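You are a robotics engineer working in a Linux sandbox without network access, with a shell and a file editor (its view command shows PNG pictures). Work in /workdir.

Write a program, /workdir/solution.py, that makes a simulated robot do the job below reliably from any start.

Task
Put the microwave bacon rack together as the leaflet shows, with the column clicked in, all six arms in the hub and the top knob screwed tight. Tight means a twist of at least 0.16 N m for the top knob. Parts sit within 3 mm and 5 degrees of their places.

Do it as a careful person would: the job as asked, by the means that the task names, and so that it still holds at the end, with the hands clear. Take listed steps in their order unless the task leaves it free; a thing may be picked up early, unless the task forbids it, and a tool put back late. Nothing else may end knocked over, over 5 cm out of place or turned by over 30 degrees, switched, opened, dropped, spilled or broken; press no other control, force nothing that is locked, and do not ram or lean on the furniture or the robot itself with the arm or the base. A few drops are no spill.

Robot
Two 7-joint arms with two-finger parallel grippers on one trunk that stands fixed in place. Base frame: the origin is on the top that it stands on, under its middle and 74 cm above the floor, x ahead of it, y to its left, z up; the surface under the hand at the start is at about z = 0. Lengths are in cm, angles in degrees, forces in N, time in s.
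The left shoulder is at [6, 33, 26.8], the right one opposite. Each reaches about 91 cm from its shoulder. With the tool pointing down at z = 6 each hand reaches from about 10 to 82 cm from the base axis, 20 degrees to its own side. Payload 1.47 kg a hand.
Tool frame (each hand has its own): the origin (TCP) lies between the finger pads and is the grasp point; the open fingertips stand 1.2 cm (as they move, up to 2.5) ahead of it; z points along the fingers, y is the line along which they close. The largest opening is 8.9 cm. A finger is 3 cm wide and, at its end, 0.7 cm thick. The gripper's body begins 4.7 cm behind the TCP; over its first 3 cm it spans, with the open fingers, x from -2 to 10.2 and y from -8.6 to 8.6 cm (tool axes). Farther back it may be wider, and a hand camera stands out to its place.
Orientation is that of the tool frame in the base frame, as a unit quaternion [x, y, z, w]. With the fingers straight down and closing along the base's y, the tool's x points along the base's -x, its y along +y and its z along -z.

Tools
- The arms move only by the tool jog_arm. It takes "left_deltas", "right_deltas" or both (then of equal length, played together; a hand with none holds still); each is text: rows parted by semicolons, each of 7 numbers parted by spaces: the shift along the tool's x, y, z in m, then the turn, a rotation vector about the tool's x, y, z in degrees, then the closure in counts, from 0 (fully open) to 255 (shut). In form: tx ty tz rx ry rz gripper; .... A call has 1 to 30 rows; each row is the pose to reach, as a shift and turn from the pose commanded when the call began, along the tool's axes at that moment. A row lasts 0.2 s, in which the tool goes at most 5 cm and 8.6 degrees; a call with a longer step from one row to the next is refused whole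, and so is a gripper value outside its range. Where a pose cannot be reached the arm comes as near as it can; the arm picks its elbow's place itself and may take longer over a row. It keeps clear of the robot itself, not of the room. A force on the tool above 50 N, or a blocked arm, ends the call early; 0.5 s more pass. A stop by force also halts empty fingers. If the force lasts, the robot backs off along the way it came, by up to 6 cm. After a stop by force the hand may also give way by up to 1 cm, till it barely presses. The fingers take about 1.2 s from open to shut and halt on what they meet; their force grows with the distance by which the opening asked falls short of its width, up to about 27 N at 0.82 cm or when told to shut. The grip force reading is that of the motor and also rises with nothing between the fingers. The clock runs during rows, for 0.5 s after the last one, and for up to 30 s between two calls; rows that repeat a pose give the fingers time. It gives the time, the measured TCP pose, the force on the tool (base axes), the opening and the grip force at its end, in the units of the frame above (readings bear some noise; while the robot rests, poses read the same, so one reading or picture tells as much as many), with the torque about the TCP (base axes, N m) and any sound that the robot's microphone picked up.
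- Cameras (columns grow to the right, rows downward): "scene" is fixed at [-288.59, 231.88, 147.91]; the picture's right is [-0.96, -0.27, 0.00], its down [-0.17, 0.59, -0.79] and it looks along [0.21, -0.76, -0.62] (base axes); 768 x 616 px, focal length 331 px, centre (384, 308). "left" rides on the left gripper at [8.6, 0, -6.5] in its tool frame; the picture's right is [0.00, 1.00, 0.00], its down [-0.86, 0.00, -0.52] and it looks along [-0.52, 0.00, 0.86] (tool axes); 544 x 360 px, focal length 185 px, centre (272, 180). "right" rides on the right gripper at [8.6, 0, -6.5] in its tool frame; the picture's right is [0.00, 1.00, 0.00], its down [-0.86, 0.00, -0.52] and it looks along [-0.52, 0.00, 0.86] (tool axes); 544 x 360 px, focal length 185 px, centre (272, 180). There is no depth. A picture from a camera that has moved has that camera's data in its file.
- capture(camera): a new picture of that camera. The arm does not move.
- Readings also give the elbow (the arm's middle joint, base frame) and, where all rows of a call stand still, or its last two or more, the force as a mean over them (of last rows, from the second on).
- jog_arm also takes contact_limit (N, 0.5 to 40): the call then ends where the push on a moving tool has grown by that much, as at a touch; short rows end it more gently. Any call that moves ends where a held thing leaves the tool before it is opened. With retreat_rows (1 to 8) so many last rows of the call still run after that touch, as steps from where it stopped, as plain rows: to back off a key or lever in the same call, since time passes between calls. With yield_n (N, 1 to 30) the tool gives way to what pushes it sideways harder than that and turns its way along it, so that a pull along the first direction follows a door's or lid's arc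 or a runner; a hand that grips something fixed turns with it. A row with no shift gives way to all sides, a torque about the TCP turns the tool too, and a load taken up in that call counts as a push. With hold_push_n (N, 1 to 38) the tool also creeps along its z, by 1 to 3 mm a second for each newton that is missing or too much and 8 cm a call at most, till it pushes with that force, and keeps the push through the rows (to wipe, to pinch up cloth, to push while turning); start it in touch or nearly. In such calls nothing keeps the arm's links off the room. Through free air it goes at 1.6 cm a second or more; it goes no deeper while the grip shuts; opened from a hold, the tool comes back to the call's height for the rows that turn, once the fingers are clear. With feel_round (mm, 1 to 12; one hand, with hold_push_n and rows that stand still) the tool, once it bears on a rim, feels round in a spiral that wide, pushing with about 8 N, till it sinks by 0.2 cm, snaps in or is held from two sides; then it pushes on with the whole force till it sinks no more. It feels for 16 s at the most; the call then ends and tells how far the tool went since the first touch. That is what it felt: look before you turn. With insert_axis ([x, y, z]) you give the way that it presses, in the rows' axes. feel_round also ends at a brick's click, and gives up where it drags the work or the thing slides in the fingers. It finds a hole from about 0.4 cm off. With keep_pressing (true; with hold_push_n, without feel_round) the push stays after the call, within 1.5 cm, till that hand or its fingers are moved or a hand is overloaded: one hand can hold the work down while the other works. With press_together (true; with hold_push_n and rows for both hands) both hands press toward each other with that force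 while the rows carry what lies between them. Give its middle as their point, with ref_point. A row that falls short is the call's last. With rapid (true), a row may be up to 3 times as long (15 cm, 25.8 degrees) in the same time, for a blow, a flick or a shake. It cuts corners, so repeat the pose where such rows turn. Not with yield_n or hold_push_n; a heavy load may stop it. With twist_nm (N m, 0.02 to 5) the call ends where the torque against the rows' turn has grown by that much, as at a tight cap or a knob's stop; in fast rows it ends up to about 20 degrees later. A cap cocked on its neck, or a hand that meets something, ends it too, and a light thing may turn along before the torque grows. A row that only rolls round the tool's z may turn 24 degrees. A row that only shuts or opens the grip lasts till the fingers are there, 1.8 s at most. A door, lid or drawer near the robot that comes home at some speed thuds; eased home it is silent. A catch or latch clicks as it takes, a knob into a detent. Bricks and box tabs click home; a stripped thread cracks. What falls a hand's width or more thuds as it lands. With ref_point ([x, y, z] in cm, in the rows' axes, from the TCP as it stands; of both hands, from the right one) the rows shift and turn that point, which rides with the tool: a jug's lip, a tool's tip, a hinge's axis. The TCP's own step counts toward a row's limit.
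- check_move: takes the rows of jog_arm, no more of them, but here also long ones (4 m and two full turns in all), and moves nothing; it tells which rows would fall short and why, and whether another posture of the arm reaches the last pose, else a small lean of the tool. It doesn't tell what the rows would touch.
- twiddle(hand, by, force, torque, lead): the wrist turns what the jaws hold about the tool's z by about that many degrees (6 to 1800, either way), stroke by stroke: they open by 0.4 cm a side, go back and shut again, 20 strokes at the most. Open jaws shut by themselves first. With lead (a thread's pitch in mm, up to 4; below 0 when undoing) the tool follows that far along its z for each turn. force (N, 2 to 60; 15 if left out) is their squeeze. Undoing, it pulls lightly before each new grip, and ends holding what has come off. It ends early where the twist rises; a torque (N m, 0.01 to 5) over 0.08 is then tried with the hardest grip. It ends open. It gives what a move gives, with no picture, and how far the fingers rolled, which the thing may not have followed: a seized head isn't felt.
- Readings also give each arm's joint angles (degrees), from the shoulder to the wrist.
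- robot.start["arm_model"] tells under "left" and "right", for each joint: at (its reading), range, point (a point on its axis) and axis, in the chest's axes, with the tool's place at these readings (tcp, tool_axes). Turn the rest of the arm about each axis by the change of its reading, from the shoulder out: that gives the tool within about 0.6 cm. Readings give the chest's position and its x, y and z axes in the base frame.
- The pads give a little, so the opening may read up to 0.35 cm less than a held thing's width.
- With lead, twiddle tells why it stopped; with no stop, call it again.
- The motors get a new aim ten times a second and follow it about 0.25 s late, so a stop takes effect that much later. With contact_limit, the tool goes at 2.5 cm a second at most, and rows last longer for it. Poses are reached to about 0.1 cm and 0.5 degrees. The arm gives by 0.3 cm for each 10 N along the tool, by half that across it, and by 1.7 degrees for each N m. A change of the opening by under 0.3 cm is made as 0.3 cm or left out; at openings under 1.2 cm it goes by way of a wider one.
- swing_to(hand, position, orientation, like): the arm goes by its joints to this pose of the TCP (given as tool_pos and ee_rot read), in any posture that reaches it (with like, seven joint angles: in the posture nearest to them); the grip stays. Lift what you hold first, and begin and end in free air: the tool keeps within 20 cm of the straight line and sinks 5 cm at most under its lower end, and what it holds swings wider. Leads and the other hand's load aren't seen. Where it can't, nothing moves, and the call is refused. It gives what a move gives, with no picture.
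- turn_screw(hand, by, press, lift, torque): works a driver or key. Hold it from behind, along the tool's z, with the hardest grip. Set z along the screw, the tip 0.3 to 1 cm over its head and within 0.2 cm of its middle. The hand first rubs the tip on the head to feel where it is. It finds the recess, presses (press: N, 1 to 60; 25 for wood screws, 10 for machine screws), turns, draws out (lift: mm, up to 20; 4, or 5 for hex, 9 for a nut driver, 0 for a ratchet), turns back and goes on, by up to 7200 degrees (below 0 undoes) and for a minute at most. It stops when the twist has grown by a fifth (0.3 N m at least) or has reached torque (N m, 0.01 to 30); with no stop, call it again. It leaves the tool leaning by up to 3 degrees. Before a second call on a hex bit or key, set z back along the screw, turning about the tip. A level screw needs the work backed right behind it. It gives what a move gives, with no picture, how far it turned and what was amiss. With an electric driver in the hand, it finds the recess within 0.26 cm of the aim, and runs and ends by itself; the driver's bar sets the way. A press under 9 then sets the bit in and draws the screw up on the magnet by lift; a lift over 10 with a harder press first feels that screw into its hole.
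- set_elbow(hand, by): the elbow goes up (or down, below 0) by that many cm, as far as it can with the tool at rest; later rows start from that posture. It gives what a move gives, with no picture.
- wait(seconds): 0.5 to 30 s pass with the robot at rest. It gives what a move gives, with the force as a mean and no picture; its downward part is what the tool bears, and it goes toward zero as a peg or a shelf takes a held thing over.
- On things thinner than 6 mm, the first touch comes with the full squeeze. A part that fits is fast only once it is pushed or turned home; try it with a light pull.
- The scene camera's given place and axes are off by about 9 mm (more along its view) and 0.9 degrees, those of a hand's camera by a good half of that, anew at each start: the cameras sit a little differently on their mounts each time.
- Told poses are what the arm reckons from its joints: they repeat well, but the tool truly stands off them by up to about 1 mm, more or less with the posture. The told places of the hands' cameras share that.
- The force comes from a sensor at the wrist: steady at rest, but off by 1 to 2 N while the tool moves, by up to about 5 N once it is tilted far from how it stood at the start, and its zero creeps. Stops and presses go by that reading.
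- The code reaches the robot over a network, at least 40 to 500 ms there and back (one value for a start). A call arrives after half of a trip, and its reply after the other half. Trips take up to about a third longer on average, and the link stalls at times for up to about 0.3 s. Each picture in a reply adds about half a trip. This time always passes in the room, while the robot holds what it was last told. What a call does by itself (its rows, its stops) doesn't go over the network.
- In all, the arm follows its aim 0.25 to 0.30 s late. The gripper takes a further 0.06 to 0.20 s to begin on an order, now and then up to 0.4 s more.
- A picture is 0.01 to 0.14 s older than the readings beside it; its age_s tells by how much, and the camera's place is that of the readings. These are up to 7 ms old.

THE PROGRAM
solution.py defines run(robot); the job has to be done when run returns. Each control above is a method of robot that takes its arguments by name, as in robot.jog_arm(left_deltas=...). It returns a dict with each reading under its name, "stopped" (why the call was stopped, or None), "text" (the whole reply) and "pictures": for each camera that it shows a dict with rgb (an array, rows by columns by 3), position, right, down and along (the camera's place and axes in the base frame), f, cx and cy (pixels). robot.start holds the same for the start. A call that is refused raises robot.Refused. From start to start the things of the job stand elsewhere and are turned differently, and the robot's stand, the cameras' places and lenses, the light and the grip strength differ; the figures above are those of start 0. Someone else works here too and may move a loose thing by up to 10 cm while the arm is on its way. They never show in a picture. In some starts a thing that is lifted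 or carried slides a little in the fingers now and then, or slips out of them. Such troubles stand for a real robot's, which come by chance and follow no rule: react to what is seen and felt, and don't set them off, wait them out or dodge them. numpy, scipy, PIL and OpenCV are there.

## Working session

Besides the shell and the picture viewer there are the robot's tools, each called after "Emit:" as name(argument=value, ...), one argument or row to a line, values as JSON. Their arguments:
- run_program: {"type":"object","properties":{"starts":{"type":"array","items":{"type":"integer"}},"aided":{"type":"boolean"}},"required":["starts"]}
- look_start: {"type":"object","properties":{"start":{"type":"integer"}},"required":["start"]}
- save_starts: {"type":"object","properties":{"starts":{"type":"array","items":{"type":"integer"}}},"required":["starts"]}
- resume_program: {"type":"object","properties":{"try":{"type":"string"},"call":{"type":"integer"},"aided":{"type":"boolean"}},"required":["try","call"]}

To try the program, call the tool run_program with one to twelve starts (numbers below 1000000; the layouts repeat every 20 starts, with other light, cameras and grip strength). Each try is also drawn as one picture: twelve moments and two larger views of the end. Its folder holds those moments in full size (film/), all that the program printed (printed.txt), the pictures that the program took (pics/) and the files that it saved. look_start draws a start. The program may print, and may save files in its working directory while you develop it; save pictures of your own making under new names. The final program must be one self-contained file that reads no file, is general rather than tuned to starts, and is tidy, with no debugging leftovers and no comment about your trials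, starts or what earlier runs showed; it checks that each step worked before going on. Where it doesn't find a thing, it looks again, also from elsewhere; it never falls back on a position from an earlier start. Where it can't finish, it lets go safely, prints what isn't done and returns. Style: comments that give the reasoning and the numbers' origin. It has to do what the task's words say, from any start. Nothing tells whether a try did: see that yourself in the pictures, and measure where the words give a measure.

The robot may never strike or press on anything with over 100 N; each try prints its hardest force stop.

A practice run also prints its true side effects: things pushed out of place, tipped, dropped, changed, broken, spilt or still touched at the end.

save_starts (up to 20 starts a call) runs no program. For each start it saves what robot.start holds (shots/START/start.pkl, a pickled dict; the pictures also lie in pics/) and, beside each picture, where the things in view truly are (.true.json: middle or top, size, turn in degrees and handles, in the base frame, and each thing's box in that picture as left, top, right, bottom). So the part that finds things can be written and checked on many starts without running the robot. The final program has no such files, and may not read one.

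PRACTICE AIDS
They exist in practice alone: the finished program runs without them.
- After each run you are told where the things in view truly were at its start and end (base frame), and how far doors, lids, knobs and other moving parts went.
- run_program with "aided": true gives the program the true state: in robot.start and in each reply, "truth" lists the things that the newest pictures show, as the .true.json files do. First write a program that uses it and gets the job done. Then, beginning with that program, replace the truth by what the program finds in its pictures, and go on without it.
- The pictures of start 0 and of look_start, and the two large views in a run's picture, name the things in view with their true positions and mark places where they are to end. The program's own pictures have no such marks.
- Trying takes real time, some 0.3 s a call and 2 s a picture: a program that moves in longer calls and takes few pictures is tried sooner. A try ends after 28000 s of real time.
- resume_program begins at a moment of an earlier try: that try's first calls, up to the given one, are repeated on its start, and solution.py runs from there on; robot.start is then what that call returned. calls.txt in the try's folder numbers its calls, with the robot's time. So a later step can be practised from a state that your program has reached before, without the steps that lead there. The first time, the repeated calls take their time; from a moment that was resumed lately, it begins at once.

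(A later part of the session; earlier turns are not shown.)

Emit:
run_program(
  starts=[410,411,412,413,414,415,416,417,418,419],
)

```text
start 410: the program ran to its end; ended at 817 s after 503 calls; force stops 0; side effects: none; picture: runs/050_start410/film.png
truly, at the start (base frame, cm): drip dish middle [23.6, 21.3, 1.5], turned -8.0 degrees; round grate middle [31.1, 53.7, 1.7], turned -90.0 degrees; rack hub middle [25.5, 39.7, 2.2], turned -90.0 degrees; rack arm middle [36.5, -20.5, 2.1], turned -96.0 degrees; rack arm middle [32.5, -20.0, 2.1], turned -96.0 degrees; rack arm middle [28.6, -19.6, 2.1], turned -96.0 degrees; splatter shield middle [28.1, -5.2, 2.5], turned -96.0 degrees; rack column middle [36.0, 39.0, 10.4], turned -90.0 degrees; bacon rack leaflet middle [54.6, 20.9, 13.3], turned -91.0 degrees; second bacon rack tray middle [27.6, -9.8, 1.0], turned -96.0 degrees; first bacon rack tray middle [27.5, 48.5, 1.3], turned -90.0 degrees
truly, at the end (base frame, cm): drip dish middle [23.7, 21.3, 1.5], turned -9.0 degrees; round grate middle [23.8, 21.2, 2.0], turned -159.0 degrees; rack hub middle [23.8, 21.3, 15.8], turned -129.0 degrees; rack arm middle [28.6, 20.5, 16.0], turned -9.0 degrees; rack arm middle [18.9, 22.0, 16.0], turned 171.0 degrees; rack arm middle [25.5, 16.7, 16.0], turned -69.0 degrees; rack arm middle [22.0, 25.9, 16.0], turned 111.0 degrees; rack arm middle [26.9, 25.1, 16.0], turned 51.0 degrees; rack arm middle [20.7, 17.4, 16.0], turned -129.0 degrees; splatter shield middle [23.8, 21.3, 17.6], turned -70.0 degrees; rack column middle [23.7, 21.3, 10.8], turned -128.0 degrees; top knob middle [23.7, 21.3, 21.1], turned 161.0 degrees; bacon rack leaflet middle [54.6, 20.9, 13.3], turned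 -91.0 degrees; first bacon rack tray middle [27.5, 48.5, 1.3], turned -90.0 degrees; second bacon rack tray middle [27.6, -9.8, 1.0], turned -96.0 degrees
The rack is together and the knob is tight.

start 411: the program ran to its end; ended at 698 s after 461 calls; force stops 0; side effects: none; picture: runs/050_start411/film.png
truly, at the start (base frame, cm): drip dish middle [23.6, 18.5, 1.5], turned -104.0 degrees; round grate middle [31.3, 53.3, 1.6], turned -90.0 degrees; rack hub middle [25.6, 39.3, 2.2], turned -90.0 degrees; rack arm middle [37.0, -23.9, 2.1], turned -92.0 degrees; rack arm middle [33.0, -23.8, 2.1], turned -92.0 degrees; rack arm middle [29.0, -23.6, 2.1], turned -92.0 degrees; rack arm middle [25.0, -23.5, 2.1], turned -92.0 degrees; rack arm middle [21.0, -23.4, 2.1], turned -92.0 degrees; splatter shield middle [27.5, -9.3, 2.5], turned -92.0 degrees; rack column middle [36.1, 38.6, 10.4], turned -90.0 degrees; bacon rack leaflet middle [54.5, 23.8, 13.3], turned -89.0 degrees; second bacon rack tray middle [27.4, -13.9, 1.0], turned -92.0 degrees; first bacon rack tray middle [27.6, 48.1, 1.3], turned -90.0 degrees
truly, at the end (base frame, cm): drip dish middle [23.7, 18.5, 1.5], turned -104.0 degrees; round grate middle [23.8, 18.4, 2.0], turned -164.0 degrees; rack hub middle [23.7, 18.5, 15.8], turned -164.0 degrees; rack arm middle [27.3, 15.1, 16.0], turned -44.0 degrees; rack arm middle [20.2, 22.0, 16.0], turned 136.0 degrees; rack arm middle [19.0, 17.2, 16.0], turned -164.0 degrees; rack arm middle [24.9, 23.3, 16.0], turned 76.0 degrees; rack arm middle [28.5, 19.9, 16.0], turned 16.0 degrees; rack arm middle [22.5, 13.8, 16.0], turned -104.0 degrees; splatter shield middle [23.7, 18.6, 17.6], turned -69.0 degrees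; top knob middle [23.7, 18.5, 21.1], turned 158.0 degrees; bacon rack leaflet middle [54.5, 23.8, 13.3], turned -89.0 degrees; first bacon rack tray middle [27.5, 48.0, 1.3], turned -90.0 degrees; second bacon rack tray middle [27.4, -13.9, 1.0], turned -92.0 degrees
The rack is together and the knob is tight.

start 412: the program ran to its end; ended at 723 s after 494 calls; force stops 0; side effects: none; picture: runs/050_start412/film.png
truly, at the start (base frame, cm): drip dish middle [23.8, 18.9, 1.5], turned 162.0 degrees; round grate middle [29.9, 53.1, 1.6], turned -87.0 degrees; rack hub middle [25.1, 38.8, 2.2], turned -87.0 degrees; rack arm middle [37.5, -19.7, 2.1], turned -80.0 degrees; rack arm middle [33.6, -20.4, 2.1], turned -80.0 degrees; rack arm middle [29.6, -21.1, 2.1], turned -80.0 degrees; rack arm middle [25.7, -21.8, 2.1], turned -80.0 degrees; rack arm middle [21.8, -22.4, 2.1], turned -80.0 degrees; splatter shield middle [25.2, -7.3, 2.5], turned -80.0 degrees; rack column middle [35.7, 38.7, 10.4], turned -87.0 degrees; bacon rack leaflet middle [53.8, 21.3, 13.3], turned -91.0 degrees; second bacon rack tray middle [26.0, -11.9, 1.0], turned -80.0 degrees
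truly, at the end (base frame, cm): drip dish middle [23.9, 18.9, 1.5], turned 162.0 degrees; round grate middle [23.9, 18.8, 2.0], turned -169.0 degrees; rack hub middle [24.0, 18.8, 15.8], turned -139.0 degrees; rack arm middle [28.6, 17.2, 16.0], turned -19.0 degrees; rack arm middle [23.0, 23.7, 16.0], turned 101.0 degrees; rack arm middle [27.7, 22.1, 16.0], turned 41.0 degrees; rack arm middle [20.3, 15.5, 16.0], turned -139.0 degrees; rack arm middle [19.3, 20.4, 16.0], turned 161.0 degrees; rack arm middle [25.0, 14.0, 16.0], turned -79.0 degrees; splatter shield middle [23.9, 18.9, 17.6], turned -55.0 degrees; rack column middle [23.9, 18.9, 10.8], turned -139.0 degrees; top knob middle [23.9, 18.9, 21.1], turned 162.0 degrees; bacon rack leaflet middle [53.8, 21.3, 13.3], turned -91.0 degrees; first bacon rack tray middle [26.6, 47.7, 1.3], turned -87.0 degrees; second bacon rack tray middle [26.0, -11.9, 1.0], turned -80.0 degrees
The rack is together and the knob is tight.

start 413: the program ran to its end; ended at 806 s after 457 calls; force stops 0; side effects: none; picture: runs/050_start413/film.png
truly, at the start (base frame, cm): drip dish middle [37.6, 19.6, 1.5], turned -87.0 degrees; round grate middle [35.8, 52.6, 1.6], turned -92.0 degrees; rack hub middle [29.8, 38.7, 2.2], turned -92.0 degrees; rack arm middle [42.0, -20.7, 2.1], turned -91.0 degrees; rack arm middle [38.0, -20.6, 2.1], turned -91.0 degrees; rack arm middle [34.0, -20.6, 2.1], turned -91.0 degrees; rack arm middle [30.0, -20.5, 2.1], turned -91.0 degrees; rack arm middle [26.0, -20.5, 2.1], turned -91.0 degrees; rack arm middle [22.0, -20.4, 2.1], turned -91.0 degrees; splatter shield middle [32.2, -6.2, 2.5], turned -91.0 degrees; rack column middle [40.3, 37.7, 10.4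], turned -92.0 degrees; bacon rack leaflet middle [60.8, 20.0, 13.3], turned -87.0 degrees; second bacon rack tray middle [32.1, -10.8, 1.0], turned -91.0 degrees; first bacon rack tray middle [32.0, 47.5, 1.3], turned -92.0 degrees
truly, at the end (base frame, cm): drip dish middle [37.7, 19.6, 1.5], turned -87.0 degrees; round grate middle [37.6, 19.5, 2.0], turned -147.0 degrees; rack hub middle [37.7, 19.6, 15.8], turned -147.0 degrees; rack arm middle [33.6, 16.9, 16.0], turned -147.0 degrees; rack arm middle [33.4, 21.8, 16.0], turned 153.0 degrees; rack arm middle [42.1, 17.3, 16.0], turned -27.0 degrees; rack arm middle [37.5, 24.5, 16.0], turned 93.0 degrees; rack arm middle [38.0, 14.7, 16.0], turned -87.0 degrees; rack arm middle [41.9, 22.3, 16.0], turned 33.0 degrees; splatter shield middle [37.7, 19.6, 17.6], turned -58.0 degrees; rack column middle [37.7, 19.6, 10.8], turned -87.0 degrees; top knob middle [37.7, 19.6, 21.1], turned -176.0 degrees; bacon rack leaflet middle [60.8, 20.0, 13.3], turned -87.0 degrees; first bacon rack tray middle [32.0, 47.4, 1.3], turned -92.0 degrees; second bacon rack tray middle [32.1, -10.8, 1.0], turned -91.0 degrees
The rack is together and the knob is tight.

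start 414: the program ran to its end; ended at 128 s after 78 calls; force stops 0; side effects: bacon column is still touched; picture: runs/050_start414/film.png
truly, at the start (base frame, cm): drip dish middle [29.6, 19.3, 1.5], turned 159.0 degrees; round grate middle [35.8, 53.3, 1.6], turned -88.0 degrees; rack hub middle [30.7, 39.1, 2.2], turned -88.0 degrees; rack arm middle [44.2, -21.6, 2.1], turned -88.0 degrees; rack arm middle [40.2, -21.8, 2.1], turned -88.0 degrees; rack arm middle [36.2, -21.9, 2.1], turned -88.0 degrees; rack arm middle [32.2, -22.1, 2.1], turned -88.0 degrees; rack arm middle [28.2, -22.3, 2.1], turned -88.0 degrees; rack arm middle [24.2, -22.4, 2.1], turned -88.0 degrees; splatter shield middle [33.6, -7.7, 2.5], turned -88.0 degrees; rack column middle [41.2, 38.7, 10.4], turned -88.0 degrees; bacon rack leaflet middle [58.7, 26.3, 13.3], turned -85.0 degrees; second bacon rack tray middle [33.8, -12.3, 1.0], turned -88.0 degrees
truly, at the end (base frame, cm): drip dish middle [29.6, 19.3, 1.5], turned 159.0 degrees; round grate middle [29.6, 19.3, 2.0], turned -143.0 degrees; rack hub middle [30.6, 39.1, 2.2], turned -88.0 degrees; splatter shield middle [33.6, -7.7, 2.5], turned -88.0 degrees; rack column middle [29.5, 19.5, 17.0], turned -126.0 degrees; top knob middle [23.3, 45.7, 1.8], turned -88.0 degrees; bacon rack leaflet middle [58.7, 26.3, 13.3], turned -85.0 degrees; first bacon rack tray middle [32.4, 48.0, 1.3], turned -88.0 degrees; second bacon rack tray middle [33.8, -12.3, 1.0], turned -88.0 degrees
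Stopped: the hand stopped 1.2 cm short of [29.5 19.5 21.6]. Not done: the column, the hub, arm 1, arm 2, arm 3, arm 4, arm 5, arm 6, centring the hub, the shield, the knob, tightening the knob.
The hand could not be taken clear: the hand stopped 1.3 cm short of [29.9 19.3 28. ].

start 415: the program ran to its end; ended at 709 s after 483 calls; force stops 0; side effects: none; picture: runs/050_start415/film.png
truly, at the start (base frame, cm): drip dish middle [29.0, 9.5, 1.5], turned -84.0 degrees; round grate middle [36.1, 43.7, 1.7], turned -90.0 degrees; rack hub middle [30.5, 29.7, 2.2], turned -90.0 degrees; rack arm middle [43.0, -27.3, 2.1], turned -80.0 degrees; rack arm middle [39.0, -28.0, 2.1], turned -80.0 degrees; rack arm middle [35.1, -28.7, 2.1], turned -80.0 degrees; rack arm middle [31.1, -29.4, 2.1], turned -80.0 degrees; rack arm middle [27.2, -30.0, 2.1], turned -80.0 degrees; rack arm middle [23.3, -30.7, 2.1], turned -80.0 degrees; splatter shield middle [30.6, -14.9, 2.5], turned -80.0 degrees; rack column middle [41.0, 29.0, 10.4], turned -90.0 degrees; top knob middle [23.3, 36.5, 1.8], turned -90.0 degrees; bacon rack leaflet middle [61.4, 12.9, 13.3], turned -89.0 degrees; second bacon rack tray middle [31.4, -19.5, 1.0], turned -80.0 degrees
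truly, at the end (base frame, cm): drip dish middle [29.0, 9.4, 1.5], turned -84.0 degrees; round grate middle [29.1, 9.4, 2.0], turned -143.0 degrees; rack hub middle [29.1, 9.4, 15.8], turned -144.0 degrees; rack arm middle [24.6, 11.5, 16.0], turned 156.0 degrees; rack arm middle [33.1, 12.4, 16.0], turned 36.0 degrees; rack arm middle [28.5, 14.3, 16.0], turned 96.0 degrees; rack arm middle [29.6, 4.5, 16.0], turned -84.0 degrees; rack arm middle [33.6, 7.4, 16.0], turned -24.0 degrees; rack arm middle [25.1, 6.5, 16.0], turned -144.0 degrees; splatter shield middle [29.1, 9.4, 17.6], turned -63.0 degrees; rack column middle [29.0, 9.4, 10.8], turned -144.0 degrees; top knob middle [29.0, 9.4, 21.1], turned -170.0 degrees; bacon rack leaflet middle [61.4, 12.9, 13.3], turned -89.0 degrees; first bacon rack tray middle [32.4, 38.5, 1.3], turned -90.0 degrees; second bacon rack tray middle [31.4, -19.5, 1.0], turned -80.0 degrees
The rack is together and the knob is tight.

start 416: the program ran to its end; ended at 724 s after 494 calls; force stops 0; side effects: none; picture: runs/050_start416/film.png
truly, at the start (base frame, cm): drip dish middle [26.8, 25.0, 1.5], turned 157.0 degrees; round grate middle [36.1, 58.7, 1.7], turned -90.0 degrees; rack hub middle [30.5, 44.7, 2.2], turned -90.0 degrees; rack arm middle [41.9, -14.2, 2.1], turned -85.0 degrees; rack arm middle [37.9, -14.5, 2.1], turned -85.0 degrees; rack arm middle [33.9, -14.8, 2.1], turned -85.0 degrees; rack arm middle [30.0, -15.2, 2.1], turned -85.0 degrees; rack arm middle [26.0, -15.5, 2.1], turned -85.0 degrees; rack arm middle [22.0, -15.9, 2.1], turned -85.0 degrees; splatter shield middle [30.7, -0.8, 2.5], turned -85.0 degrees; rack column middle [41.0, 44.0, 10.4], turned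 -90.0 degrees; top knob middle [23.3, 51.5, 1.8], turned -90.0 degrees; second bacon rack tray middle [31.1, -5.3, 1.0], turned -85.0 degrees; bacon rack leaflet middle [58.8, 29.5, 13.3], turned -96.0 degrees
truly, at the end (base frame, cm): drip dish middle [26.9, 24.9, 1.5], turned 157.0 degrees; round grate middle [27.0, 24.9, 2.0], turned -143.0 degrees; rack hub middle [26.9, 24.9, 15.8], turned -143.0 degrees; rack arm middle [30.8, 27.9, 16.0], turned 37.0 degrees; rack arm middle [22.4, 26.9, 16.0], turned 157.0 degrees; rack arm middle [22.9, 22.0, 16.0], turned -143.0 degrees; rack arm middle [26.3, 29.8, 16.0], turned 97.0 degrees; rack arm middle [31.4, 22.9, 16.0], turned -23.0 degrees; rack arm middle [27.5, 20.0, 16.0], turned -83.0 degrees; splatter shield middle [26.9, 25.0, 17.6], turned -52.0 degrees; rack column middle [26.9, 24.9, 10.8], turned -82.0 degrees; top knob middle [26.9, 24.9, 21.1], turned 174.0 degrees; bacon rack leaflet middle [58.8, 29.5, 13.3], turned -96.0 degrees; first bacon rack tray middle [32.4, 53.5, 1.3], turned -90.0 degrees; second bacon rack tray middle [31.1, -5.3, 1.0], turned -85.0 degrees
The rack is together and the knob is tight.

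start 417: the program ran to its end; ended at 957 s after 480 calls; force stops 0; side effects: none; picture: runs/050_start417/film.png
truly, at the start (base frame, cm): drip dish middle [22.8, 13.5, 1.5], turned 78.0 degrees; round grate middle [30.1, 47.8, 1.6], turned -86.0 degrees; rack hub middle [25.6, 33.4, 2.2], turned -86.0 degrees; rack arm middle [37.2, -25.4, 2.1], turned -84.0 degrees; rack arm middle [33.3, -25.9, 2.1], turned -84.0 degrees; rack arm middle [29.3, -26.3, 2.1], turned -84.0 degrees; splatter shield middle [25.8, -12.2, 2.5], turned -84.0 degrees; rack column middle [36.1, 33.5, 10.4], turned -86.0 degrees; bacon rack leaflet middle [56.1, 14.9, 13.3], turned -93.0 degrees; second bacon rack tray middle [26.3, -16.8, 1.0], turned -84.0 degrees
truly, at the end (base frame, cm): drip dish middle [22.8, 13.5, 1.5], turned 78.0 degrees; round grate middle [23.0, 13.5, 2.0], turned -162.0 degrees; rack hub middle [22.9, 13.4, 15.8], turned -162.0 degrees; rack arm middle [19.2, 16.7, 16.0], turned 138.0 degrees; rack arm middle [26.5, 10.1, 16.0], turned -42.0 degrees; rack arm middle [23.9, 18.3, 16.0], turned 78.0 degrees; rack arm middle [27.6, 14.9, 16.0], turned 18.0 degrees; rack arm middle [18.2, 11.9, 16.0], turned -162.0 degrees; rack arm middle [21.8, 8.6, 16.0], turned -102.0 degrees; splatter shield middle [22.9, 13.5, 17.6], turned -67.0 degrees; top knob middle [22.8, 13.5, 21.1], turned 168.0 degrees; bacon rack leaflet middle [56.1, 14.9, 13.3], turned -93.0 degrees; first bacon rack tray middle [26.8, 42.3, 1.3], turned -86.0 degrees; second bacon rack tray middle [26.3, -16.8, 1.0], turned -84.0 degrees
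The rack is together and the knob is tight.

start 418: the program ran to its end; ended at 795 s after 452 calls; force stops 0; side effects: none; picture: runs/050_start418/film.png
truly, at the start (base frame, cm): drip dish middle [30.6, 24.5, 1.5], turned -56.0 degrees; round grate middle [36.1, 58.7, 1.7], turned -90.0 degrees; rack hub middle [30.5, 44.7, 2.2], turned -90.0 degrees; rack arm middle [42.3, -20.0, 2.1], turned -99.0 degrees; rack arm middle [38.3, -19.4, 2.1], turned -99.0 degrees; rack arm middle [34.4, -18.8, 2.1], turned -99.0 degrees; rack arm middle [30.4, -18.1, 2.1], turned -99.0 degrees; rack arm middle [26.5, -17.5, 2.1], turned -99.0 degrees; rack arm middle [22.5, -16.8, 2.1], turned -99.0 degrees; splatter shield middle [34.7, -4.3, 2.5], turned -99.0 degrees; rack column middle [41.0, 44.0, 10.4], turned -90.0 degrees; top knob middle [23.3, 51.5, 1.8], turned -90.0 degrees; second bacon rack tray middle [33.9, -8.9, 1.0], turned -99.0 degrees; bacon rack leaflet middle [58.8, 32.5, 13.3], turned -89.0 degrees
truly, at the end (base frame, cm): drip dish middle [30.6, 24.4, 1.5], turned -56.0 degrees; round grate middle [30.7, 24.4, 2.0], turned -146.0 degrees; rack hub middle [30.6, 24.5, 15.8], turned -116.0 degrees; rack arm middle [27.9, 28.6, 16.0], turned 124.0 degrees; rack arm middle [25.7, 24.1, 16.0], turned -176.0 degrees; rack arm middle [35.6, 24.8, 16.0], turned 4.0 degrees; rack arm middle [28.5, 20.0, 16.0], turned -116.0 degrees; rack arm middle [32.8, 28.9, 16.0], turned 64.0 degrees; rack arm middle [33.4, 20.4, 16.0], turned -56.0 degrees; splatter shield middle [30.6, 24.5, 17.6], turned -66.0 degrees; rack column middle [30.6, 24.4, 10.8], turned -116.0 degrees; top knob middle [30.6, 24.4, 21.1], turned 176.0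 degrees; bacon rack leaflet middle [58.8, 32.5, 13.3], turned -89.0 degrees; first bacon rack tray middle [32.5, 53.5, 1.3], turned -90.0 degrees
The rack is together and the knob is tight.

start 419: the program ran to its end; ended at 800 s after 473 calls; force stops 0; side effects: none; picture: runs/050_start419/film.png
truly, at the start (base frame, cm): drip dish middle [22.4, 18.1, 1.5], turned 79.0 degrees; round grate middle [31.8, 52.3, 1.6], turned -94.0 degrees; rack hub middle [25.3, 38.8, 2.2], turned -94.0 degrees; rack arm middle [36.4, -19.7, 2.1], turned -91.0 degrees; rack arm middle [32.4, -19.7, 2.1], turned -91.0 degrees; rack arm middle [28.4, -19.6, 2.1], turned -91.0 degrees; rack arm middle [24.4, -19.6, 2.1], turned -91.0 degrees; rack arm middle [20.4, -19.5, 2.1], turned -91.0 degrees; splatter shield middle [26.6, -5.3, 2.5], turned -91.0 degrees; rack column middle [35.7, 37.3, 10.4], turned -94.0 degrees; top knob middle [18.6, 46.1, 1.8], turned -94.0 degrees; bacon rack leaflet middle [54.7, 19.2, 13.3], turned -91.0 degrees; second bacon rack tray middle [26.6, -9.9, 1.0], turned -91.0 degrees
truly, at the end (base frame, cm): drip dish middle [22.5, 18.0, 1.5], turned 79.0 degrees; round grate middle [22.5, 17.9, 2.0], turned 169.0 degrees; rack hub middle [22.5, 18.1, 15.8], turned -161.0 degrees; rack arm middle [26.2, 14.8, 16.0], turned -41.0 degrees; rack arm middle [21.5, 13.2, 16.0], turned -101.0 degrees; rack arm middle [23.4, 22.9, 16.0], turned 79.0 degrees; rack arm middle [17.8, 16.4, 16.0], turned -161.0 degrees; rack arm middle [18.7, 21.2, 16.0], turned 139.0 degrees; rack arm middle [27.1, 19.7, 16.0], turned 19.0 degrees; splatter shield middle [22.5, 18.1, 17.6], turned -72.0 degrees; rack column middle [22.5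, 18.0, 10.8], turned -160.0 degrees; top knob middle [22.5, 18.0, 21.1], turned 148.0 degrees; bacon rack leaflet middle [54.7, 19.2, 13.3], turned -91.0 degrees; second bacon rack tray middle [26.6, -9.9, 1.0], turned -91.0 degrees; first bacon rack tray middle [27.8, 47.4, 1.3], turned -94.0 degrees
The rack is together and the knob is tight.
```

View /workdir/runs/050_start414/film.png

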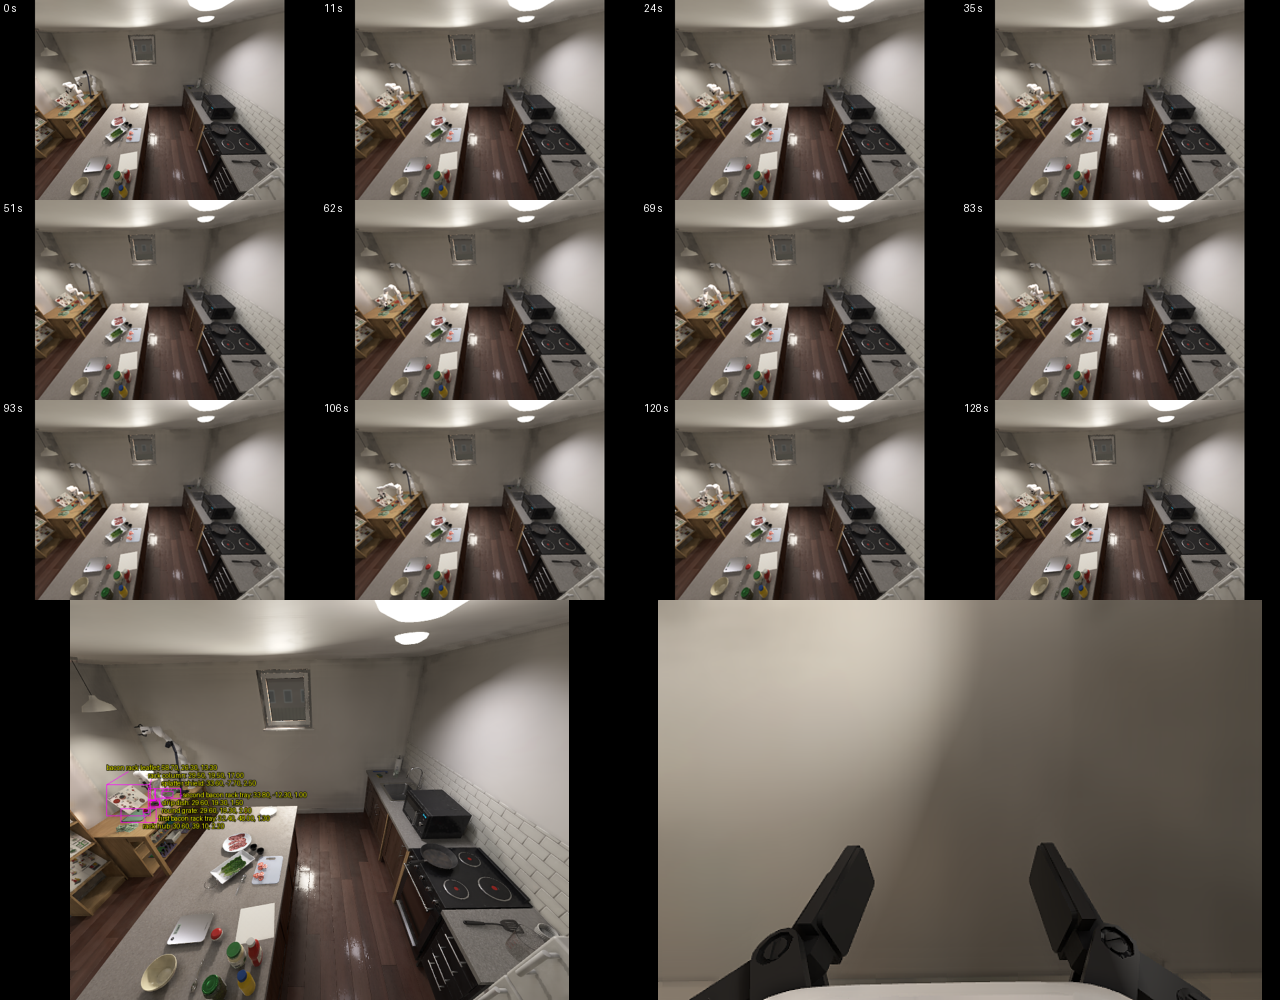

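```bash
cd /workdir && ls runs/050_start414 runs/050_start414/pics | head -60; cut -c1-260 runs/050_start414/calls.txt | tail -45; cat runs/050_start414/printed.txt
```

```text
runs/050_start414:
calls.txt
film
film.png
pics
printed.txt
solution.py

runs/050_start414/pics:
000_left.json
000_left.png
000_right.json
000_right.png
000_scene.json
000_scene.png
007_left.json
007_left.png
010_left.json
010_left.png
014_left.json
014_left.png
018_left.json
018_left.png
020_left.json
020_left.png
026_left.json
026_left.png
028_left.json
028_left.png
031_left.json
031_left.png
038_left.json
038_left.png
040_left.json
040_left.png
049_left.json
049_left.png
054_left.json
054_left.png
056_left.json
056_left.png
062_left.json
062_left.png
069_left.json
069_left.png
071_left.json
071_left.png
074_left.json
074_left.png
080_left.json
080_left.png
082_left.json
082_left.png
091_left.json
091_left.png
095_left.json
095_left.png
34 64.2 s jog_arm
35 65.4 s jog_arm
36 66.5 s jog_arm
37 68.6 s jog_arm
38 68.8 s capture
39 71.3 s jog_arm
40 73.5 s swing_to
41 74.6 s jog_arm
42 74.9 s capture
43 77.4 s jog_arm
44 77.6 s capture
45 79.2 s jog_arm
46 82.8 s jog_arm
47 84.2 s jog_arm
48 85.5 s jog_arm
49 85.8 s capture
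50 87.9 s jog_arm
51 89.0 s swing_to
52 90.2 s jog_arm
53 93.1 s jog_arm
54 93.3 s capture
55 96.7 s jog_arm
56 96.9 s capture
57 100.0 s jog_arm
58 100.2 s capture
59 102.3 s jog_arm
60 104.8 s swing_to
61 105.9 s jog_arm
62 107.4 s jog_arm
63 107.6 s capture
64 109.2 s jog_arm
65 109.4 s capture
66 113.5 s jog_arm
67 114.7 s jog_arm
68 115.9 s jog_arm
69 117.0 s jog_arm
70 118.2 s jog_arm
71 119.7 s jog_arm
72 120.1 s capture
73 121.8 s jog_arm
74 123.5 s swing_to
75 124.7 s jog_arm
76 124.8 s capture
77 126.4 s jog_arm
78 127.8 s jog_arm
Stopped: the hand stopped 1.2 cm short of [29.5 19.5 21.6]. Not done: the column, the hub, arm 1, arm 2, arm 3, arm 4, arm 5, arm 6, centring the hub, the shield, the knob, tightening the knob.
The hand could not be taken clear: the hand stopped 1.3 cm short of [29.9 19.3 28. ].
```

```bash
cd /workdir && cat dev/f_arm.py
```

```text
# ---------------------------------------------------------------- moving

FULL_OPENING = 8.88
WRIST = 24.7   # from the wrist's middle to the TCP


class Arm:
    """One arm of the robot, with its latest readings."""

    def __init__(self, robot, side):
        self.robot, self.side = robot, side
        start = robot.start
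        model = start["arm_model"][side]
        chest = pose(start["chest position"], np.array(start["chest axes"]).T)
        self.home = np.array(model["at"], float)
        self.limits = np.array(model["range"], float)
        self.pivots = apply(chest, model["point"])
        self.axes = np.array(model["axis"]) @ chest[:3, :3].T
        self.axes /= np.linalg.norm(self.axes, axis=1)[:, None]
        self.home_tool = chest @ pose(model["tcp"], np.array(model["tool_axes"]).T)
        self.closure, self.clicked = 0, False
        self.note(start)

    def note(self, reply):
        def reading(name):
            return np.array(reply[f"{self.side}_{name}"], float)
        self.tool = pose(reading("tool_pos"), Rotation.from_quat(reading("ee_rot")).as_matrix())
        self.joints, self.force, self.torque = reading("joint angles"), reading("contact_force"), reading("ft_torque")
        self.width, self.stopped = float(reading("width")), reply.get("stopped")
        self.clicked |= any(line.startswith("heard") and ("snap" in line or "click" in line)
                            for line in reply.get("text", "").splitlines())

    def forward(self, joints):
        """The tool's frame and the joints' pivots and axes at these angles."""
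        frame, pivots, axes = np.eye(4), [], []
        for pivot, axis, angle in zip(self.pivots, self.axes, joints - self.home):
            pivots.append(apply(frame, pivot))
            axes.append(frame[:3, :3] @ axis)
            frame = frame @ nudge([0, 0, 0, *axis * angle], pivot)
        return frame @ self.home_tool, np.array(pivots), np.array(axes)

    def bearing(self, place):
        return math.degrees(math.atan2(*(place[:2] - self.pivots[0, :2])[::-1]))

    def reach(self, place):
        return np.linalg.norm(place[:2] - self.pivots[0, :2])

    def easy_heading(self, place):
        """With the camera on the far side, the wrist's roll is in the middle of its range."""
        return self.bearing(place) + 180

    def solve(self, tool, lean):
        """Joint angles for a tool pose, with the elbow so many cm beside the arm's upright plane; or None."""
        bearing = self.bearing(tool[:3, 3] - WRIST * tool[:3, 2])
        beside = turn(UP * bearing)[:, 1]
        joints = np.array([-bearing, -12, 0, 125, 0, 60, wrap(heading_of(tool) - bearing - 180)])
        for _ in range(80):  # damped Newton steps; 30 cm weigh as much as one radian
            now, pivots, axes = self.forward(joints)
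            error = np.r_[(tool - now)[:3, 3] / 30, np.radians(turn_vector(tool[:3, :3] @ now[:3, :3].T)),
                          (lean - (pivots[3] - pivots[0]) @ beside) / 30]
            if np.abs(error).max() < 2e-4:
                # The shoulder makes each pose in two ways. The one less rolled over is taken; in doubt, the one
                # with the upper arm leaning back, as it is over the rack, since a swing between the two dips.
                if abs(wrap(joints[0] + bearing)) + abs(wrap(joints[2])) > 180 - 15 * np.sign(joints[1]):
                    joints[:3] = joints[0] + 180, -joints[1], joints[2] + 180
                joints[[0, 2, 6]] = wrap(joints[[0, 2, 6]])
                return joints
            elbow = np.cross(axes, pivots[3] - pivots) @ beside * (np.arange(7) < 3)
            jacobian = np.c_[np.cross(axes, now[:3, 3] - pivots) / 30, axes, elbow / 30].T
            step = np.linalg.solve(jacobian.T @ jacobian + 1e-3 * np.eye(7), jacobian.T @ error)
            joints += np.degrees(step * min(1, 0.3 / np.abs(step).max()))
        return None

    def room(self, joints):
        """How many degrees the tightest joint has to spare, beyond what going down from this posture may use up.

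        The robot stops a forearm that comes within 3.5 cm of the base's axis; each cm more counts as 2 degrees.
        """
        tool, pivots, _ = self.forward(joints)
        forearm = np.linspace(pivots[3], apply(tool, -WRIST * UP), 30)
        spare = np.minimum(joints - self.limits[:, 0], self.limits[:, 1] - joints) - [20, 0, 0, 0, 0, 0, 8]
        return min(spare.min(), 2 * (np.linalg.norm(forearm[:, :2], axis=1).min() - 3.5))

    def posture(self, tool):
        """The most upright posture that leaves every joint, above all the wrist's roll, some room; or None."""
        best, most = None, 0
        for lean in (0, 4, -4, 8, -8, 12, -12, 16, -16):
            joints = self.solve(tool, lean)
            room = 0 if joints is None else self.room(joints)
            if room > 8:
                return joints
            if room > most:
                best, most = joints, room
        return best

    def swing(self, joints, tool=None):
        tool = self.forward(np.array(joints, float))[0] if tool is None else tool
        self.note(self.robot.swing_to(hand=self.side, position=tool[:3, 3].tolist(),
                                      orientation=Rotation.from_matrix(tool[:3, :3]).as_quat().tolist(),
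                                      like=[float(angle) for angle in joints]))

    def dip(self, joints):
        """How far the tool would sink under its lower end in a swing to these angles."""
        heights = [self.forward(way)[0][2, 3] for way in np.linspace(self.joints, joints, 9)]
        return min(heights[0], heights[-1]) - min(heights)

    def swing_level(self, joints, tool=None, halvings=3):
        """Where the elbow's lean changes, a swing may dip by 5 cm or be refused; then it is made in two halves."""
        if not halvings:
            return self.swing(joints, tool)
        if self.dip(joints) < 1:
            with suppress(self.robot.Refused):
                return self.swing(joints, tool)
        half, middle = (self.joints + joints) / 2, (self.tool + self.forward(joints)[0])[:3, 3] / 2
        # The nearest posture with the tool upright at the middle's height. Its place counts a tenth as much:
        # holding to that would spin the shoulder round where the upper arm passes the vertical.
        scale = np.array([300, 300, 30])
        for _ in range(10):
            now, pivots, axes = self.forward(half)
            error = np.r_[(middle - now[:3, 3]) / scale, np.cross(now[:3, 2], -UP)[:2]]
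            jacobian = np.c_[np.cross(axes, now[:3, 3] - pivots) / scale, axes[:, :2]].T
            half += np.degrees(0.5 * np.linalg.solve(jacobian.T @ jacobian + 0.02 * np.eye(7), jacobian.T @ error))
        self.swing_level(half, None, halvings - 1)
        self.swing_level(joints, tool, halvings - 1)

    def send(self, steps, **options):
        """One jog; each step is a shift (cm) and a turn in the tool's axes."""
        rows = "; ".join(" ".join(f"{value:.5f}" for value in (*shift / 100, *spin)) + f" {self.closure}"
                         for shift, spin in steps)
        self.note(self.robot.jog_arm(**{self.side + "_deltas": rows}, **options))

    def move(self, goal, step=4.5, rest=1, **options):
        """Straight to the goal, in rows within the limits of 5 cm and 8.6 degrees, with rows of rest at the end."""
        for _ in range(5):
            change = inverse(self.tool) @ goal
            shift, angles = change[:3, 3], turn_vector(change[:3, :3])
            count = max(1, math.ceil(np.linalg.norm(shift) / step), math.ceil(np.linalg.norm(angles) / 8))
            parts = [min(1, k / count) for k in range(1, count + rest + 1)]
            self.send([(shift * part, angles * part) for part in parts[:30]], **options)
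            if count <= 30 or self.stopped:
                return

    def miss(self, goal):
        return np.linalg.norm((goal - self.tool)[:3, 3])

    def settle(self, goal):
        """One move ends within about 1 mm of its goal; a few more bring that to 0.3 mm."""
        for _ in range(4):
            self.move(goal)
            if self.stopped or self.miss(goal) < 0.03:
                return

    def roll(self, angle, step=23.0, **options):
        count = math.ceil(abs(angle) / step)
        self.send([(np.zeros(3), UP * angle * k / count) for k in range(1, count + 1)], **options)

    def still(self, rows, **options):
        self.send([(np.zeros(3), np.zeros(3))] * rows, **options)

    def press(self, newtons, rows, **options):
        """Pushes straight down, however the tool leans."""
        self.still(rows, hold_push_n=newtons, insert_axis=(-self.tool[2, :3]).tolist(), **options)

    def unload(self, zero):
        """Takes a push off again (the arm gives 0.3 mm a newton), or the hand would jump as it opens."""
        for _ in range(3):
            push = self.force[2] - zero
            if push < 2.5:
                return
            self.send([(self.tool[2, :3] * 0.03 * push, np.zeros(3))] * 2)

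    def open(self, width):
        self.closure = round(255 * (1 - width / FULL_OPENING))
        self.still(1)

    def shut(self):
        self.open(0)
```

```bash
cd /workdir && cat dev/f_job.py | sed -n 1,400p
```

```text
# ---------------------------------------------------------------- the job

HIGH = 28      # TCP height for crossing the table: what hangs in the hand then clears the column's tip (20.8)
TOUCH = 4      # N; twice what the wrist's sensor is off while it moves
SLIDE = 0.8    # a part that stops less than this over its seat has only slid in the fingers; every rim lies higher
SURE = 0.35    # a fit under this is what chance edges give
TIGHT = 0.27   # N m: the 0.16 asked for, the thread's friction (0.03) and a margin for the sensor
# Places (x, y, heading) from which the camera, 30 cm up, takes in the table; then others, from other sides.
LOOKOUTS = (((33, 20, 180), (30, 42, 180), (28, -8, 200)),
            ((40, 48, 200), (40, 15, 160), (36, -14, 160), (28, 55, 250), (22, -16, 120)))


class Job:
    def __init__(self, robot):
        self.robot, self.arm = robot, Arm(robot, "left")
        self.mount, self.palette = MOUNT, Palette()
        self.waiting = {}                      # part: frames at which such parts were last seen
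        self.rack = None                       # the dish's frame
        self.placed = [(DISH, pose())]         # what the rack holds, with the frames in it
        self.twist = 0.0                       # the hub's turn on the column, where it has 6 degrees of play each way
        self.held = self.grip = self.taken_at = None
        self.vacant = None                     # where the grate waited; from then on, room to set things down

    # -- getting about

    def check_grip(self):
        if self.held and self.arm.width < self.held.width - 0.5:
            part, self.held = self.held, None
            raise Lost(f"the {part.name} has left the fingers")

    def go(self, goal, **options):
        self.arm.move(goal, **options)
        if self.arm.stopped:
            self.arm.still(3)  # if a part has dropped out, the fingers need a moment to show it
        self.check_grip()
        if self.arm.miss(goal) > 1:
            raise Trouble(f"the hand stopped {self.arm.miss(goal):.1f} cm short of {goal[:3, 3].round(1)}")

    def rise(self):
        """Up to the crossing height. Beyond 64 cm the arm reaches that high only by drawing in."""
        arm = self.arm
        if arm.tool[2, 3] < HIGH - 1:
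            beyond = max(0, arm.reach(arm.tool[:3, 3]) - 64)
            if beyond and arm.tool[2, 3] < 11:
                self.go(at_height(arm.tool, 11))
            self.go(shifted(at_height(arm.tool, HIGH), -beyond * turn(UP * arm.bearing(arm.tool[:3, 3]))[:, 0]))

    def travel(self, goal):
        """Swings over to the goal, or as near as the arm reaches, in a posture with room to work in."""
        arm = self.arm
        self.rise()
        for short in range(0, 16, 2):
            near = shifted(goal, -short * turn(UP * arm.bearing(goal[:3, 3]))[:, 0])
            joints = arm.posture(near)
            if joints is not None:
                arm.swing_level(joints, near)
                return self.go(near)
        raise Trouble(f"the arm does not reach {goal[:3, 3].round(1)}")

    def look(self):
        picture = self.robot.capture(camera="left")["pictures"]["left"]
        view = View(picture, self.arm.tool, self.arm.width, self.mount, self.palette)
        if self.held:
            view.blockers.append((self.held.shape, view.tool @ self.grip))
        return view

    def survey(self, lookouts):
        views = []
        for x, y, heading in lookouts:
            self.travel(hand_down([x, y, HIGH + 2 + (self.held is COLUMN) * 8], heading))
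            views.append(self.look())
        return views

    def search(self, part, tried=()):
        """The frames of such parts on the table; places that were tried in vain count only in the second round."""
        for number, lookouts in enumerate(2 * LOOKOUTS):
            frames = [frame for frame in find(self.survey(lookouts), part, (6 if part is ARM else 1) + len(tried))
                      if number > 1 or all(apart(frame, place) > 1.5 for place in tried)]
            if frames:
                return frames
        raise Trouble(f"no {part.name} is to be seen standing on the table")

    # -- the rack

    def members(self, wanted):
        return [(part.shape, upright(self.twist * (part in (HUB, ARM))) @ frame)
                for part, frame in self.placed if wanted(part.name)]

    def blockers(self, wanted):
        return [(shape, self.rack @ frame) for shape, frame in self.members(wanted)]

    def sight_rack(self, view, names, span):
        """Measures the rack by the parts named, with the others in the way; tells whether they were there."""
        known = view.blockers
        view.blockers = known + self.blockers(lambda name: name not in names)
        by_hub = names == ARM.meets
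        frame, fit = measure([view], Group(self.members(lambda name: name in names)), self.rack, span,
                             about(8, 1) if by_hub else [0])
        view.blockers = known
        if fit < SURE or apart(frame, self.rack) > 1:
            return False
        self.twist += by_hub * yaw_of(inverse(self.rack) @ frame)
        self.rack = upright(yaw_of(self.rack), frame[:3, 3])
        return True

    def sight_turn(self):
        """Measures the dish's turn from three sides: by its socket or, once that is filled, by all that it holds."""
        arm, place, slips = self.arm, self.rack[:3, 3], []
        empty = all(part in (DISH, GRATE) for part, _ in self.placed)
        shape = SOCKET if empty else Group(self.members(lambda name: True))
        period = 360 if any(part is ARM for part, _ in self.placed) else 60
        z = max(16, (6 if empty else 24) + (self.grip[2, 3] if self.held else 3))
        self.travel(hand_down(place + UP * max(z, HIGH), arm.easy_heading(place)))
        for side in (-80, 0, 80):  # the hand stands back, so that a held part does not hide the middle
            self.go(hand_down(place + UP * z, arm.easy_heading(place) + side) @ pose([-3 * bool(self.held), 0, 0]))
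            view = self.look()
            dish, fit = measure([view], RIM, self.rack, 0.8)
            if fit > SURE:
                seen, _ = measure([view], shape, dish, 0.2, about(period / 2, 3))
                seen, _ = refine([view], shape, seen, (0.3, 0.3, 0, 0, 0, 100))
                slips.append(yaw_of(inverse(self.rack) @ seen))
        if slips:  # else it has gone, which the next look for its place will show
            self.rack = self.rack @ upright(slips[0] + np.median(wrap(np.array(slips) - slips[0], period)))
            if self.placed[-1][0] is GRATE:  # from now on its spokes serve as the mark of the dish's turn
                self.placed[-1] = GRATE, self.sight_grate(view)

    def sight_grate(self, view):
        """The grate's frame in the rack."""
        view.blockers += self.blockers(lambda name: name != "grate")
        seen, _ = measure([view], GRATE.shape, self.rack @ dict(self.placed)[GRATE], 0.3, about(15, 1))
        return inverse(self.rack) @ seen

    def find_rack_again(self):
        self.rack = upright(yaw_of(self.rack), self.search(DISH)[0][:3, 3])
        if self.held is not GRATE:  # which hides the socket and fits at any turn
            self.sight_turn()

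    def seat(self, part, pocket=0):
        return self.rack @ upright(60 * pocket + self.twist * (part is ARM)) @ pose(part.seat)

    # -- the steps

    def prepare(self):
        """Clears the right arm away, finds the parts and learns how the camera sits."""
        right = Arm(self.robot, "right")
        right.swing([12, -10, 0, 110, 0, 60, -90])  # up over its own side first, then out
        right.swing([30, -10, 0, 40, 0, 60, -90])
        if right.stopped:
            raise Trouble("the right arm could not be moved out of the way")
        for lookouts in 2 * LOOKOUTS:
            views = self.survey(lookouts)
            (dish, score), = spot(views, DISH, 1)  # by colour alone: outlines don't fit until the mount is known
            if score > 0.3:
                self.rack = dish
                close = self.circle(dish)
                in_sight = [view for view in views if len(view.edges(RIM, dish)[0]) > 60]
                change, self.rack, fit = calibrate(close + in_sight, dish)
                if fit > 0.2:  # the arm's errors leave 0.4 or more; a dish moved between two pictures, under 0.1
                    self.mount = MOUNT @ change
                    for view in views:
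                        view.camera = view.tool @ self.mount
                    self.waiting = {part: find(views, part, 6 if part is ARM else 1)
                                    for part in (GRATE, COLUMN, HUB, ARM, SHIELD, KNOB)}
                    return
        raise Trouble("the dish is not to be seen")

    def circle(self, dish):
        """Pictures of the dish from all sides and from two heights, which tell the mount's shift from its tilt."""
        place, views = dish[:3, 3], []
        for z, side in ((HIGH, -120), (16, -120), (HIGH, 120), (16, 120), (16, 0)):
            goal = hand_down(place + UP * z, self.arm.easy_heading(place) + side)
            (self.travel if z == HIGH else self.go)(goal)
            views.append(self.look())
        return views

    def grasp(self, part, frame):
        """The tool's frame for taking a part."""
        arm, place = self.arm, apply(frame, part.pinch)
        heading = arm.easy_heading(place)
        if part is ARM:
            heading = yaw_of(frame)  # the camera then looks at the peg
        if part is COLUMN:
            heading += wrap(yaw_of(frame) + 30 - heading, 60)  # the pads on two flats
        # Low down, the elbow can't fold enough to bring the wrist within 23.5 cm of the shoulder: the hand leans.
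        # The grate is also set down low, so it needs the lean there too.
        reach = min(arm.reach(place), arm.reach(self.rack[:3, 3]) if part is GRATE else math.inf)
        lean = max(0, 23.5 - reach) / WRIST * (place[2] < 8)
        tool = hand_down(place + UP * 1.5 * lean, heading, math.degrees(math.asin(lean)))  # a tip's corner dips by 1.5
        return shifted(tool, -PINCH * tool[:3, 2])

    def approach(self, part, frame):
        """Closes in on a part, looking again at each stage; gives its frame and the last picture."""
        high = True
        for _ in range(6):
            goal = self.grasp(part, frame)
            if high:
                self.travel(at_height(goal, max(HIGH, frame[2, 3] + 12)))
                self.arm.open(part.opening)
            else:
                self.go(shifted(goal, UP * (8 if part is COLUMN else 5)))  # the tips just over the part
            view = self.look()
            seen, fit = measure([view], part.shape, frame, 3, all_yaws(part))
            if not view.shows(part, seen, fit):
                raise Lost(f"the {part.name} is no longer at {frame[:2, 3].round(1)}")
            if not high:
                seen = facing([view], seen)[0] if part is ARM else seen
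                if apart(self.grasp(part, seen), goal) < 0.5:
                    return seen, view
            high, frame = abs(wrap(yaw_of(seen) - yaw_of(frame))) > 90, seen  # to turn round, the hand goes up again
        raise Lost(f"the {part.name} does not keep its place")

    def close_on(self, part, frame):
        """From just over a part, down round it; then the fingers shut."""
        goal = self.grasp(part, frame)
        self.go(shifted(goal, UP * 0.3), contact_limit=2 * TOUCH, rest=0)
        self.arm.settle(goal)
        self.arm.shut()

    def take(self, part, frame):
        """Grips a part and measures how it sits in the fingers."""
        arm = self.arm
        frame, above = self.approach(part, frame)
        self.close_on(part, frame)
        if part is COLUMN:
            self.square_up()
        if abs(arm.width - part.width) > 0.4:
            arm.open(part.opening)
            raise Lost(f"the fingers did not close on the {part.name}")
        # The pads have centred the part and turned its flats to them; it still stands at its known height.
        if part in (ARM, COLUMN):
            frame = frame @ upright(wrap(heading_of(arm.tool) + 30 * (part is COLUMN) - yaw_of(frame), 60))
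        view = self.look()
        seen, _ = measure([view], part.shape, frame, 0.3, about(5, 1) if part in (GRATE, HUB) else [0])
        if part is ARM:  # in one view, an error in the hand's height (up to 3 mm) looks like a shift along the arm
            both, _ = refine([above, view], ARM.shape, frame, (0.5, 0.5, 0.5, 0, 0, 0))
            both = (both + frame) / 2  # two views tell the two apart, but are no surer than the hand's height
            seen = both @ pose([0, (inverse(both) @ seen)[1, 3], 0])
        self.held, self.grip, self.taken_at = part, inverse(arm.tool) @ seen, arm.tool

    def square_up(self):
        """The column's hexagon is too faint to give its turn well; held on its corners, it reads too wide."""
        arm, way = self.arm, 1
        for _ in range(4):
            before = arm.width
            if not COLUMN.width + 0.05 < before < 1.8:
                break
            arm.open(2.4)
            off = 30 - math.degrees(math.acos(min(1, before / (COLUMN.width / math.cos(math.pi / 6)))))
            arm.roll(way * min(off, 15), 5)
            arm.shut()
            way *= -1 if arm.width > before - 0.02 else 1

    def aim(self, part, pocket, held):
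        """The tool's frame with the held part in its seat; of the part's like turns, the easiest for the wrist."""
        seat = self.seat(part, pocket)
        if part is not ARM:
            wanted = wrap(self.arm.easy_heading(seat[:3, 3]) - heading_of(seat @ inverse(held)))
            seat = seat @ upright(wanted - (wrap(wanted, part.period) if part.period else 0))
        return seat @ inverse(held)

    def look_past(self, part, span):
        """One picture of the held part and the rack: the part's frame in the tool's, or None if the rack has gone."""
        view = self.look()
        view.blockers.pop()
        held = in_hand(view, part, self.grip)
        view.blockers.append((part.shape, view.tool @ held))
        return held if self.sight_rack(view, part.meets, span) else None

    def line_up(self, part, pocket):
        """Brings the held part just over its seat and gives the tool's frame for it seated."""
        for _ in range(3):
            goal = self.aim(part, pocket, self.grip)
            self.travel(at_height(goal, max(HIGH, goal[2, 3] + part.lead + 3)))
            held = self.look_past(part, 3)
            if held is not None:
                self.go(shifted(self.aim(part, pocket, held), UP * (part.lead + 1.2)))
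                held = self.look_past(part, 0.4)
            if held is not None:
                goal = self.aim(part, pocket, held)
                self.arm.settle(shifted(goal, UP * (part.lead + 0.3)))
                return goal
            self.find_rack_again()
        raise Trouble("the rack is not to be made out")

    def lower(self, goal):
        """Down at 1 cm a second; gives the height left. Where a chamfer pushes the part aside, the hand follows."""
        arm, zero = self.arm, self.arm.force
        for _ in range(6):
            arm.move(at_height(arm.tool, goal[2, 3] - SLIDE), step=0.2, rest=0, contact_limit=TOUCH)
            self.check_grip()
            if arm.tool[2, 3] < goal[2, 3] + 0.3:
                break
            arm.press(1.5 * TOUCH, 4)
            *aside, push = arm.force - zero
            if math.hypot(*aside) > 1:
                arm.move(shifted(arm.tool, 0.07 * np.r_[aside, 0] / math.hypot(*aside)))
            elif push > TOUCH:
                break
        return arm.tool[2, 3] - goal[2, 3]

    def insert(self, part, pocket):
        """Tells whether the held part has gone home."""
        arm = self.arm
        for attempt in range(4):
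            goal = self.line_up(part, pocket)
            zero, arm.clicked = arm.force[2], False
            left = self.lower(goal)
            if attempt and left > SLIDE:  # a second look did not help either
                arm.press(2 * TOUCH, 5, feel_round=3)
                arm.unload(zero)
                left = self.lower(goal)
            home = -0.65 < left < SLIDE  # if it sinks deeper, there is nothing under it
            if home and part is COLUMN:
                for newtons in (24, 30, 36):  # push fits take up to 30 N
                    if not arm.clicked:
                        arm.press(newtons, 8)
                home = arm.clicked
            arm.unload(zero)
            if home:
                return True
            self.go(at_height(arm.tool, goal[2, 3] + part.lead + 1.2))
            if part in (COLUMN, HUB):  # their hexagons may be turned against their seats
                self.sight_turn()
        return False

    def release(self):
        part, self.held = self.held, None
        self.arm.open(part.opening)
        self.go(self.arm.tool @ pose([0, 0, -6]))

    def put_back(self):
        self.travel(at_height(self.taken_at, HIGH))
        self.go(shifted(self.taken_at, UP * 4))
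        self.lower(self.taken_at)
        self.release()

    def face_seat(self, part, pocket, side=0):
        self.travel(at_height(self.aim(part, pocket, self.grip), HIGH + 2) @ upright(side))

    def inspect(self, part, pocket):
        """The part's frame on the line over its seat and its height there; or None twice if it is not there."""
        view = self.look()
        if not (part is not ARM and self.sight_rack(view, ("dish",), 0.6) or self.sight_rack(view, part.meets, 0.6)):
            self.find_rack_again()
            self.face_seat(part, pocket)
            view = self.look()
            self.sight_rack(view, part.meets, 0.6)
        view.blockers += self.blockers(lambda name: name == "column")
        seat = self.seat(part, pocket) @ (DROOP if part is ARM else pose())
        yaws = about(8, 1) if part in (GRATE, HUB) else [0]
        frame = scan([view], part.shape, turned(seat, yaws), grid([0], [0], np.arange(-0.1, part.lead + 0.3, 0.05)))
        frame, fit = refine([view], part.shape, frame, (0.1, 0.1, 0.4, 0, 0, 3 * (len(yaws) > 1)))
        return (frame, frame[2, 3] - seat[2, 3]) if view.shows(part, frame, fit) else (None, None)

    def regrip(self, part, frame):
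        """Grips a part that stands in the rack."""
        self.go(shifted(self.grasp(part, frame), UP * 6))
        self.arm.open(part.opening)
        self.close_on(part, frame)

    def confirm(self, part, pocket):
        """The frame of a part that was let go (None if it is not on the rack), and whether it is seated."""
        arm = self.arm
        for side in (60, -60, 0) if part is ARM else (0, 60, -60):  # end on, an arm's height is hard to read
            if side:
                self.face_seat(part, pocket, side)
            frame, height = self.inspect(part, pocket)
            if frame is None:
                continue
            seated = arm.clicked if part is COLUMN else height < 0.3  # seen from above, a column's height is vague
            if seated or part is COLUMN or part is not ARM and height > SLIDE:
                return frame, seated
            self.regrip(part, frame)  # it has entered its seat; pulling an arm out again would lift the hub along
            zero = arm.force[2]
            arm.press(2 * TOUCH, 6)
            arm.unload(zero)
            arm.open(part.opening)
        if frame is None:
            return None, False
        raise Trouble(f"the {part.name} stays {height:.1f} cm over its seat")

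    def stand_up(self, part, frame, attempt):
        """Picks up a fallen part and sets it down on the tray, with the hand laid over to undo its tilt.

        The hand lies level at the column's height, and over by 70 degrees at a small part's. It may
        lean 25 degrees the other way to begin with; a hub rights itself from what is then left.
        """
        arm, tilt, long = self.arm, tilt_of(frame), part is TOPPLED[COLUMN]
        over = min(tilt, 90 if long else 70)
        # What blocks the fingers may leave room at the column's thin end, or with the hand leaning aside.
        pinch = apply(frame, (0, 0, 17 if attempt % 2 or tilt < 45 else 11.5) if long else part.pinch)
        roll = (0, 12, -12)[attempt // 2]
        # The part's top points to the camera's side, which comes uppermost. Else the camera keeps off the rack.
        x, y, _ = -frame[:3, 2] if long or 20 < tilt < 160 else self.rack[:3, 3] - pinch
        tool = hand_down(pinch, math.degrees(math.atan2(y, x)), min(tilt - over, 25))
        tool = tool @ pose(rotation=turn([roll, 0, 0])) @ pose([0, 0, -PINCH])
        self.travel(at_height(tool, HIGH))
        arm.open(part.opening)
        arm.move(tool, step=1, rest=0, contact_limit=2 * TOUCH)
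        if arm.miss(tool) < 0.6:  # else the tips are not past the part's middle
```

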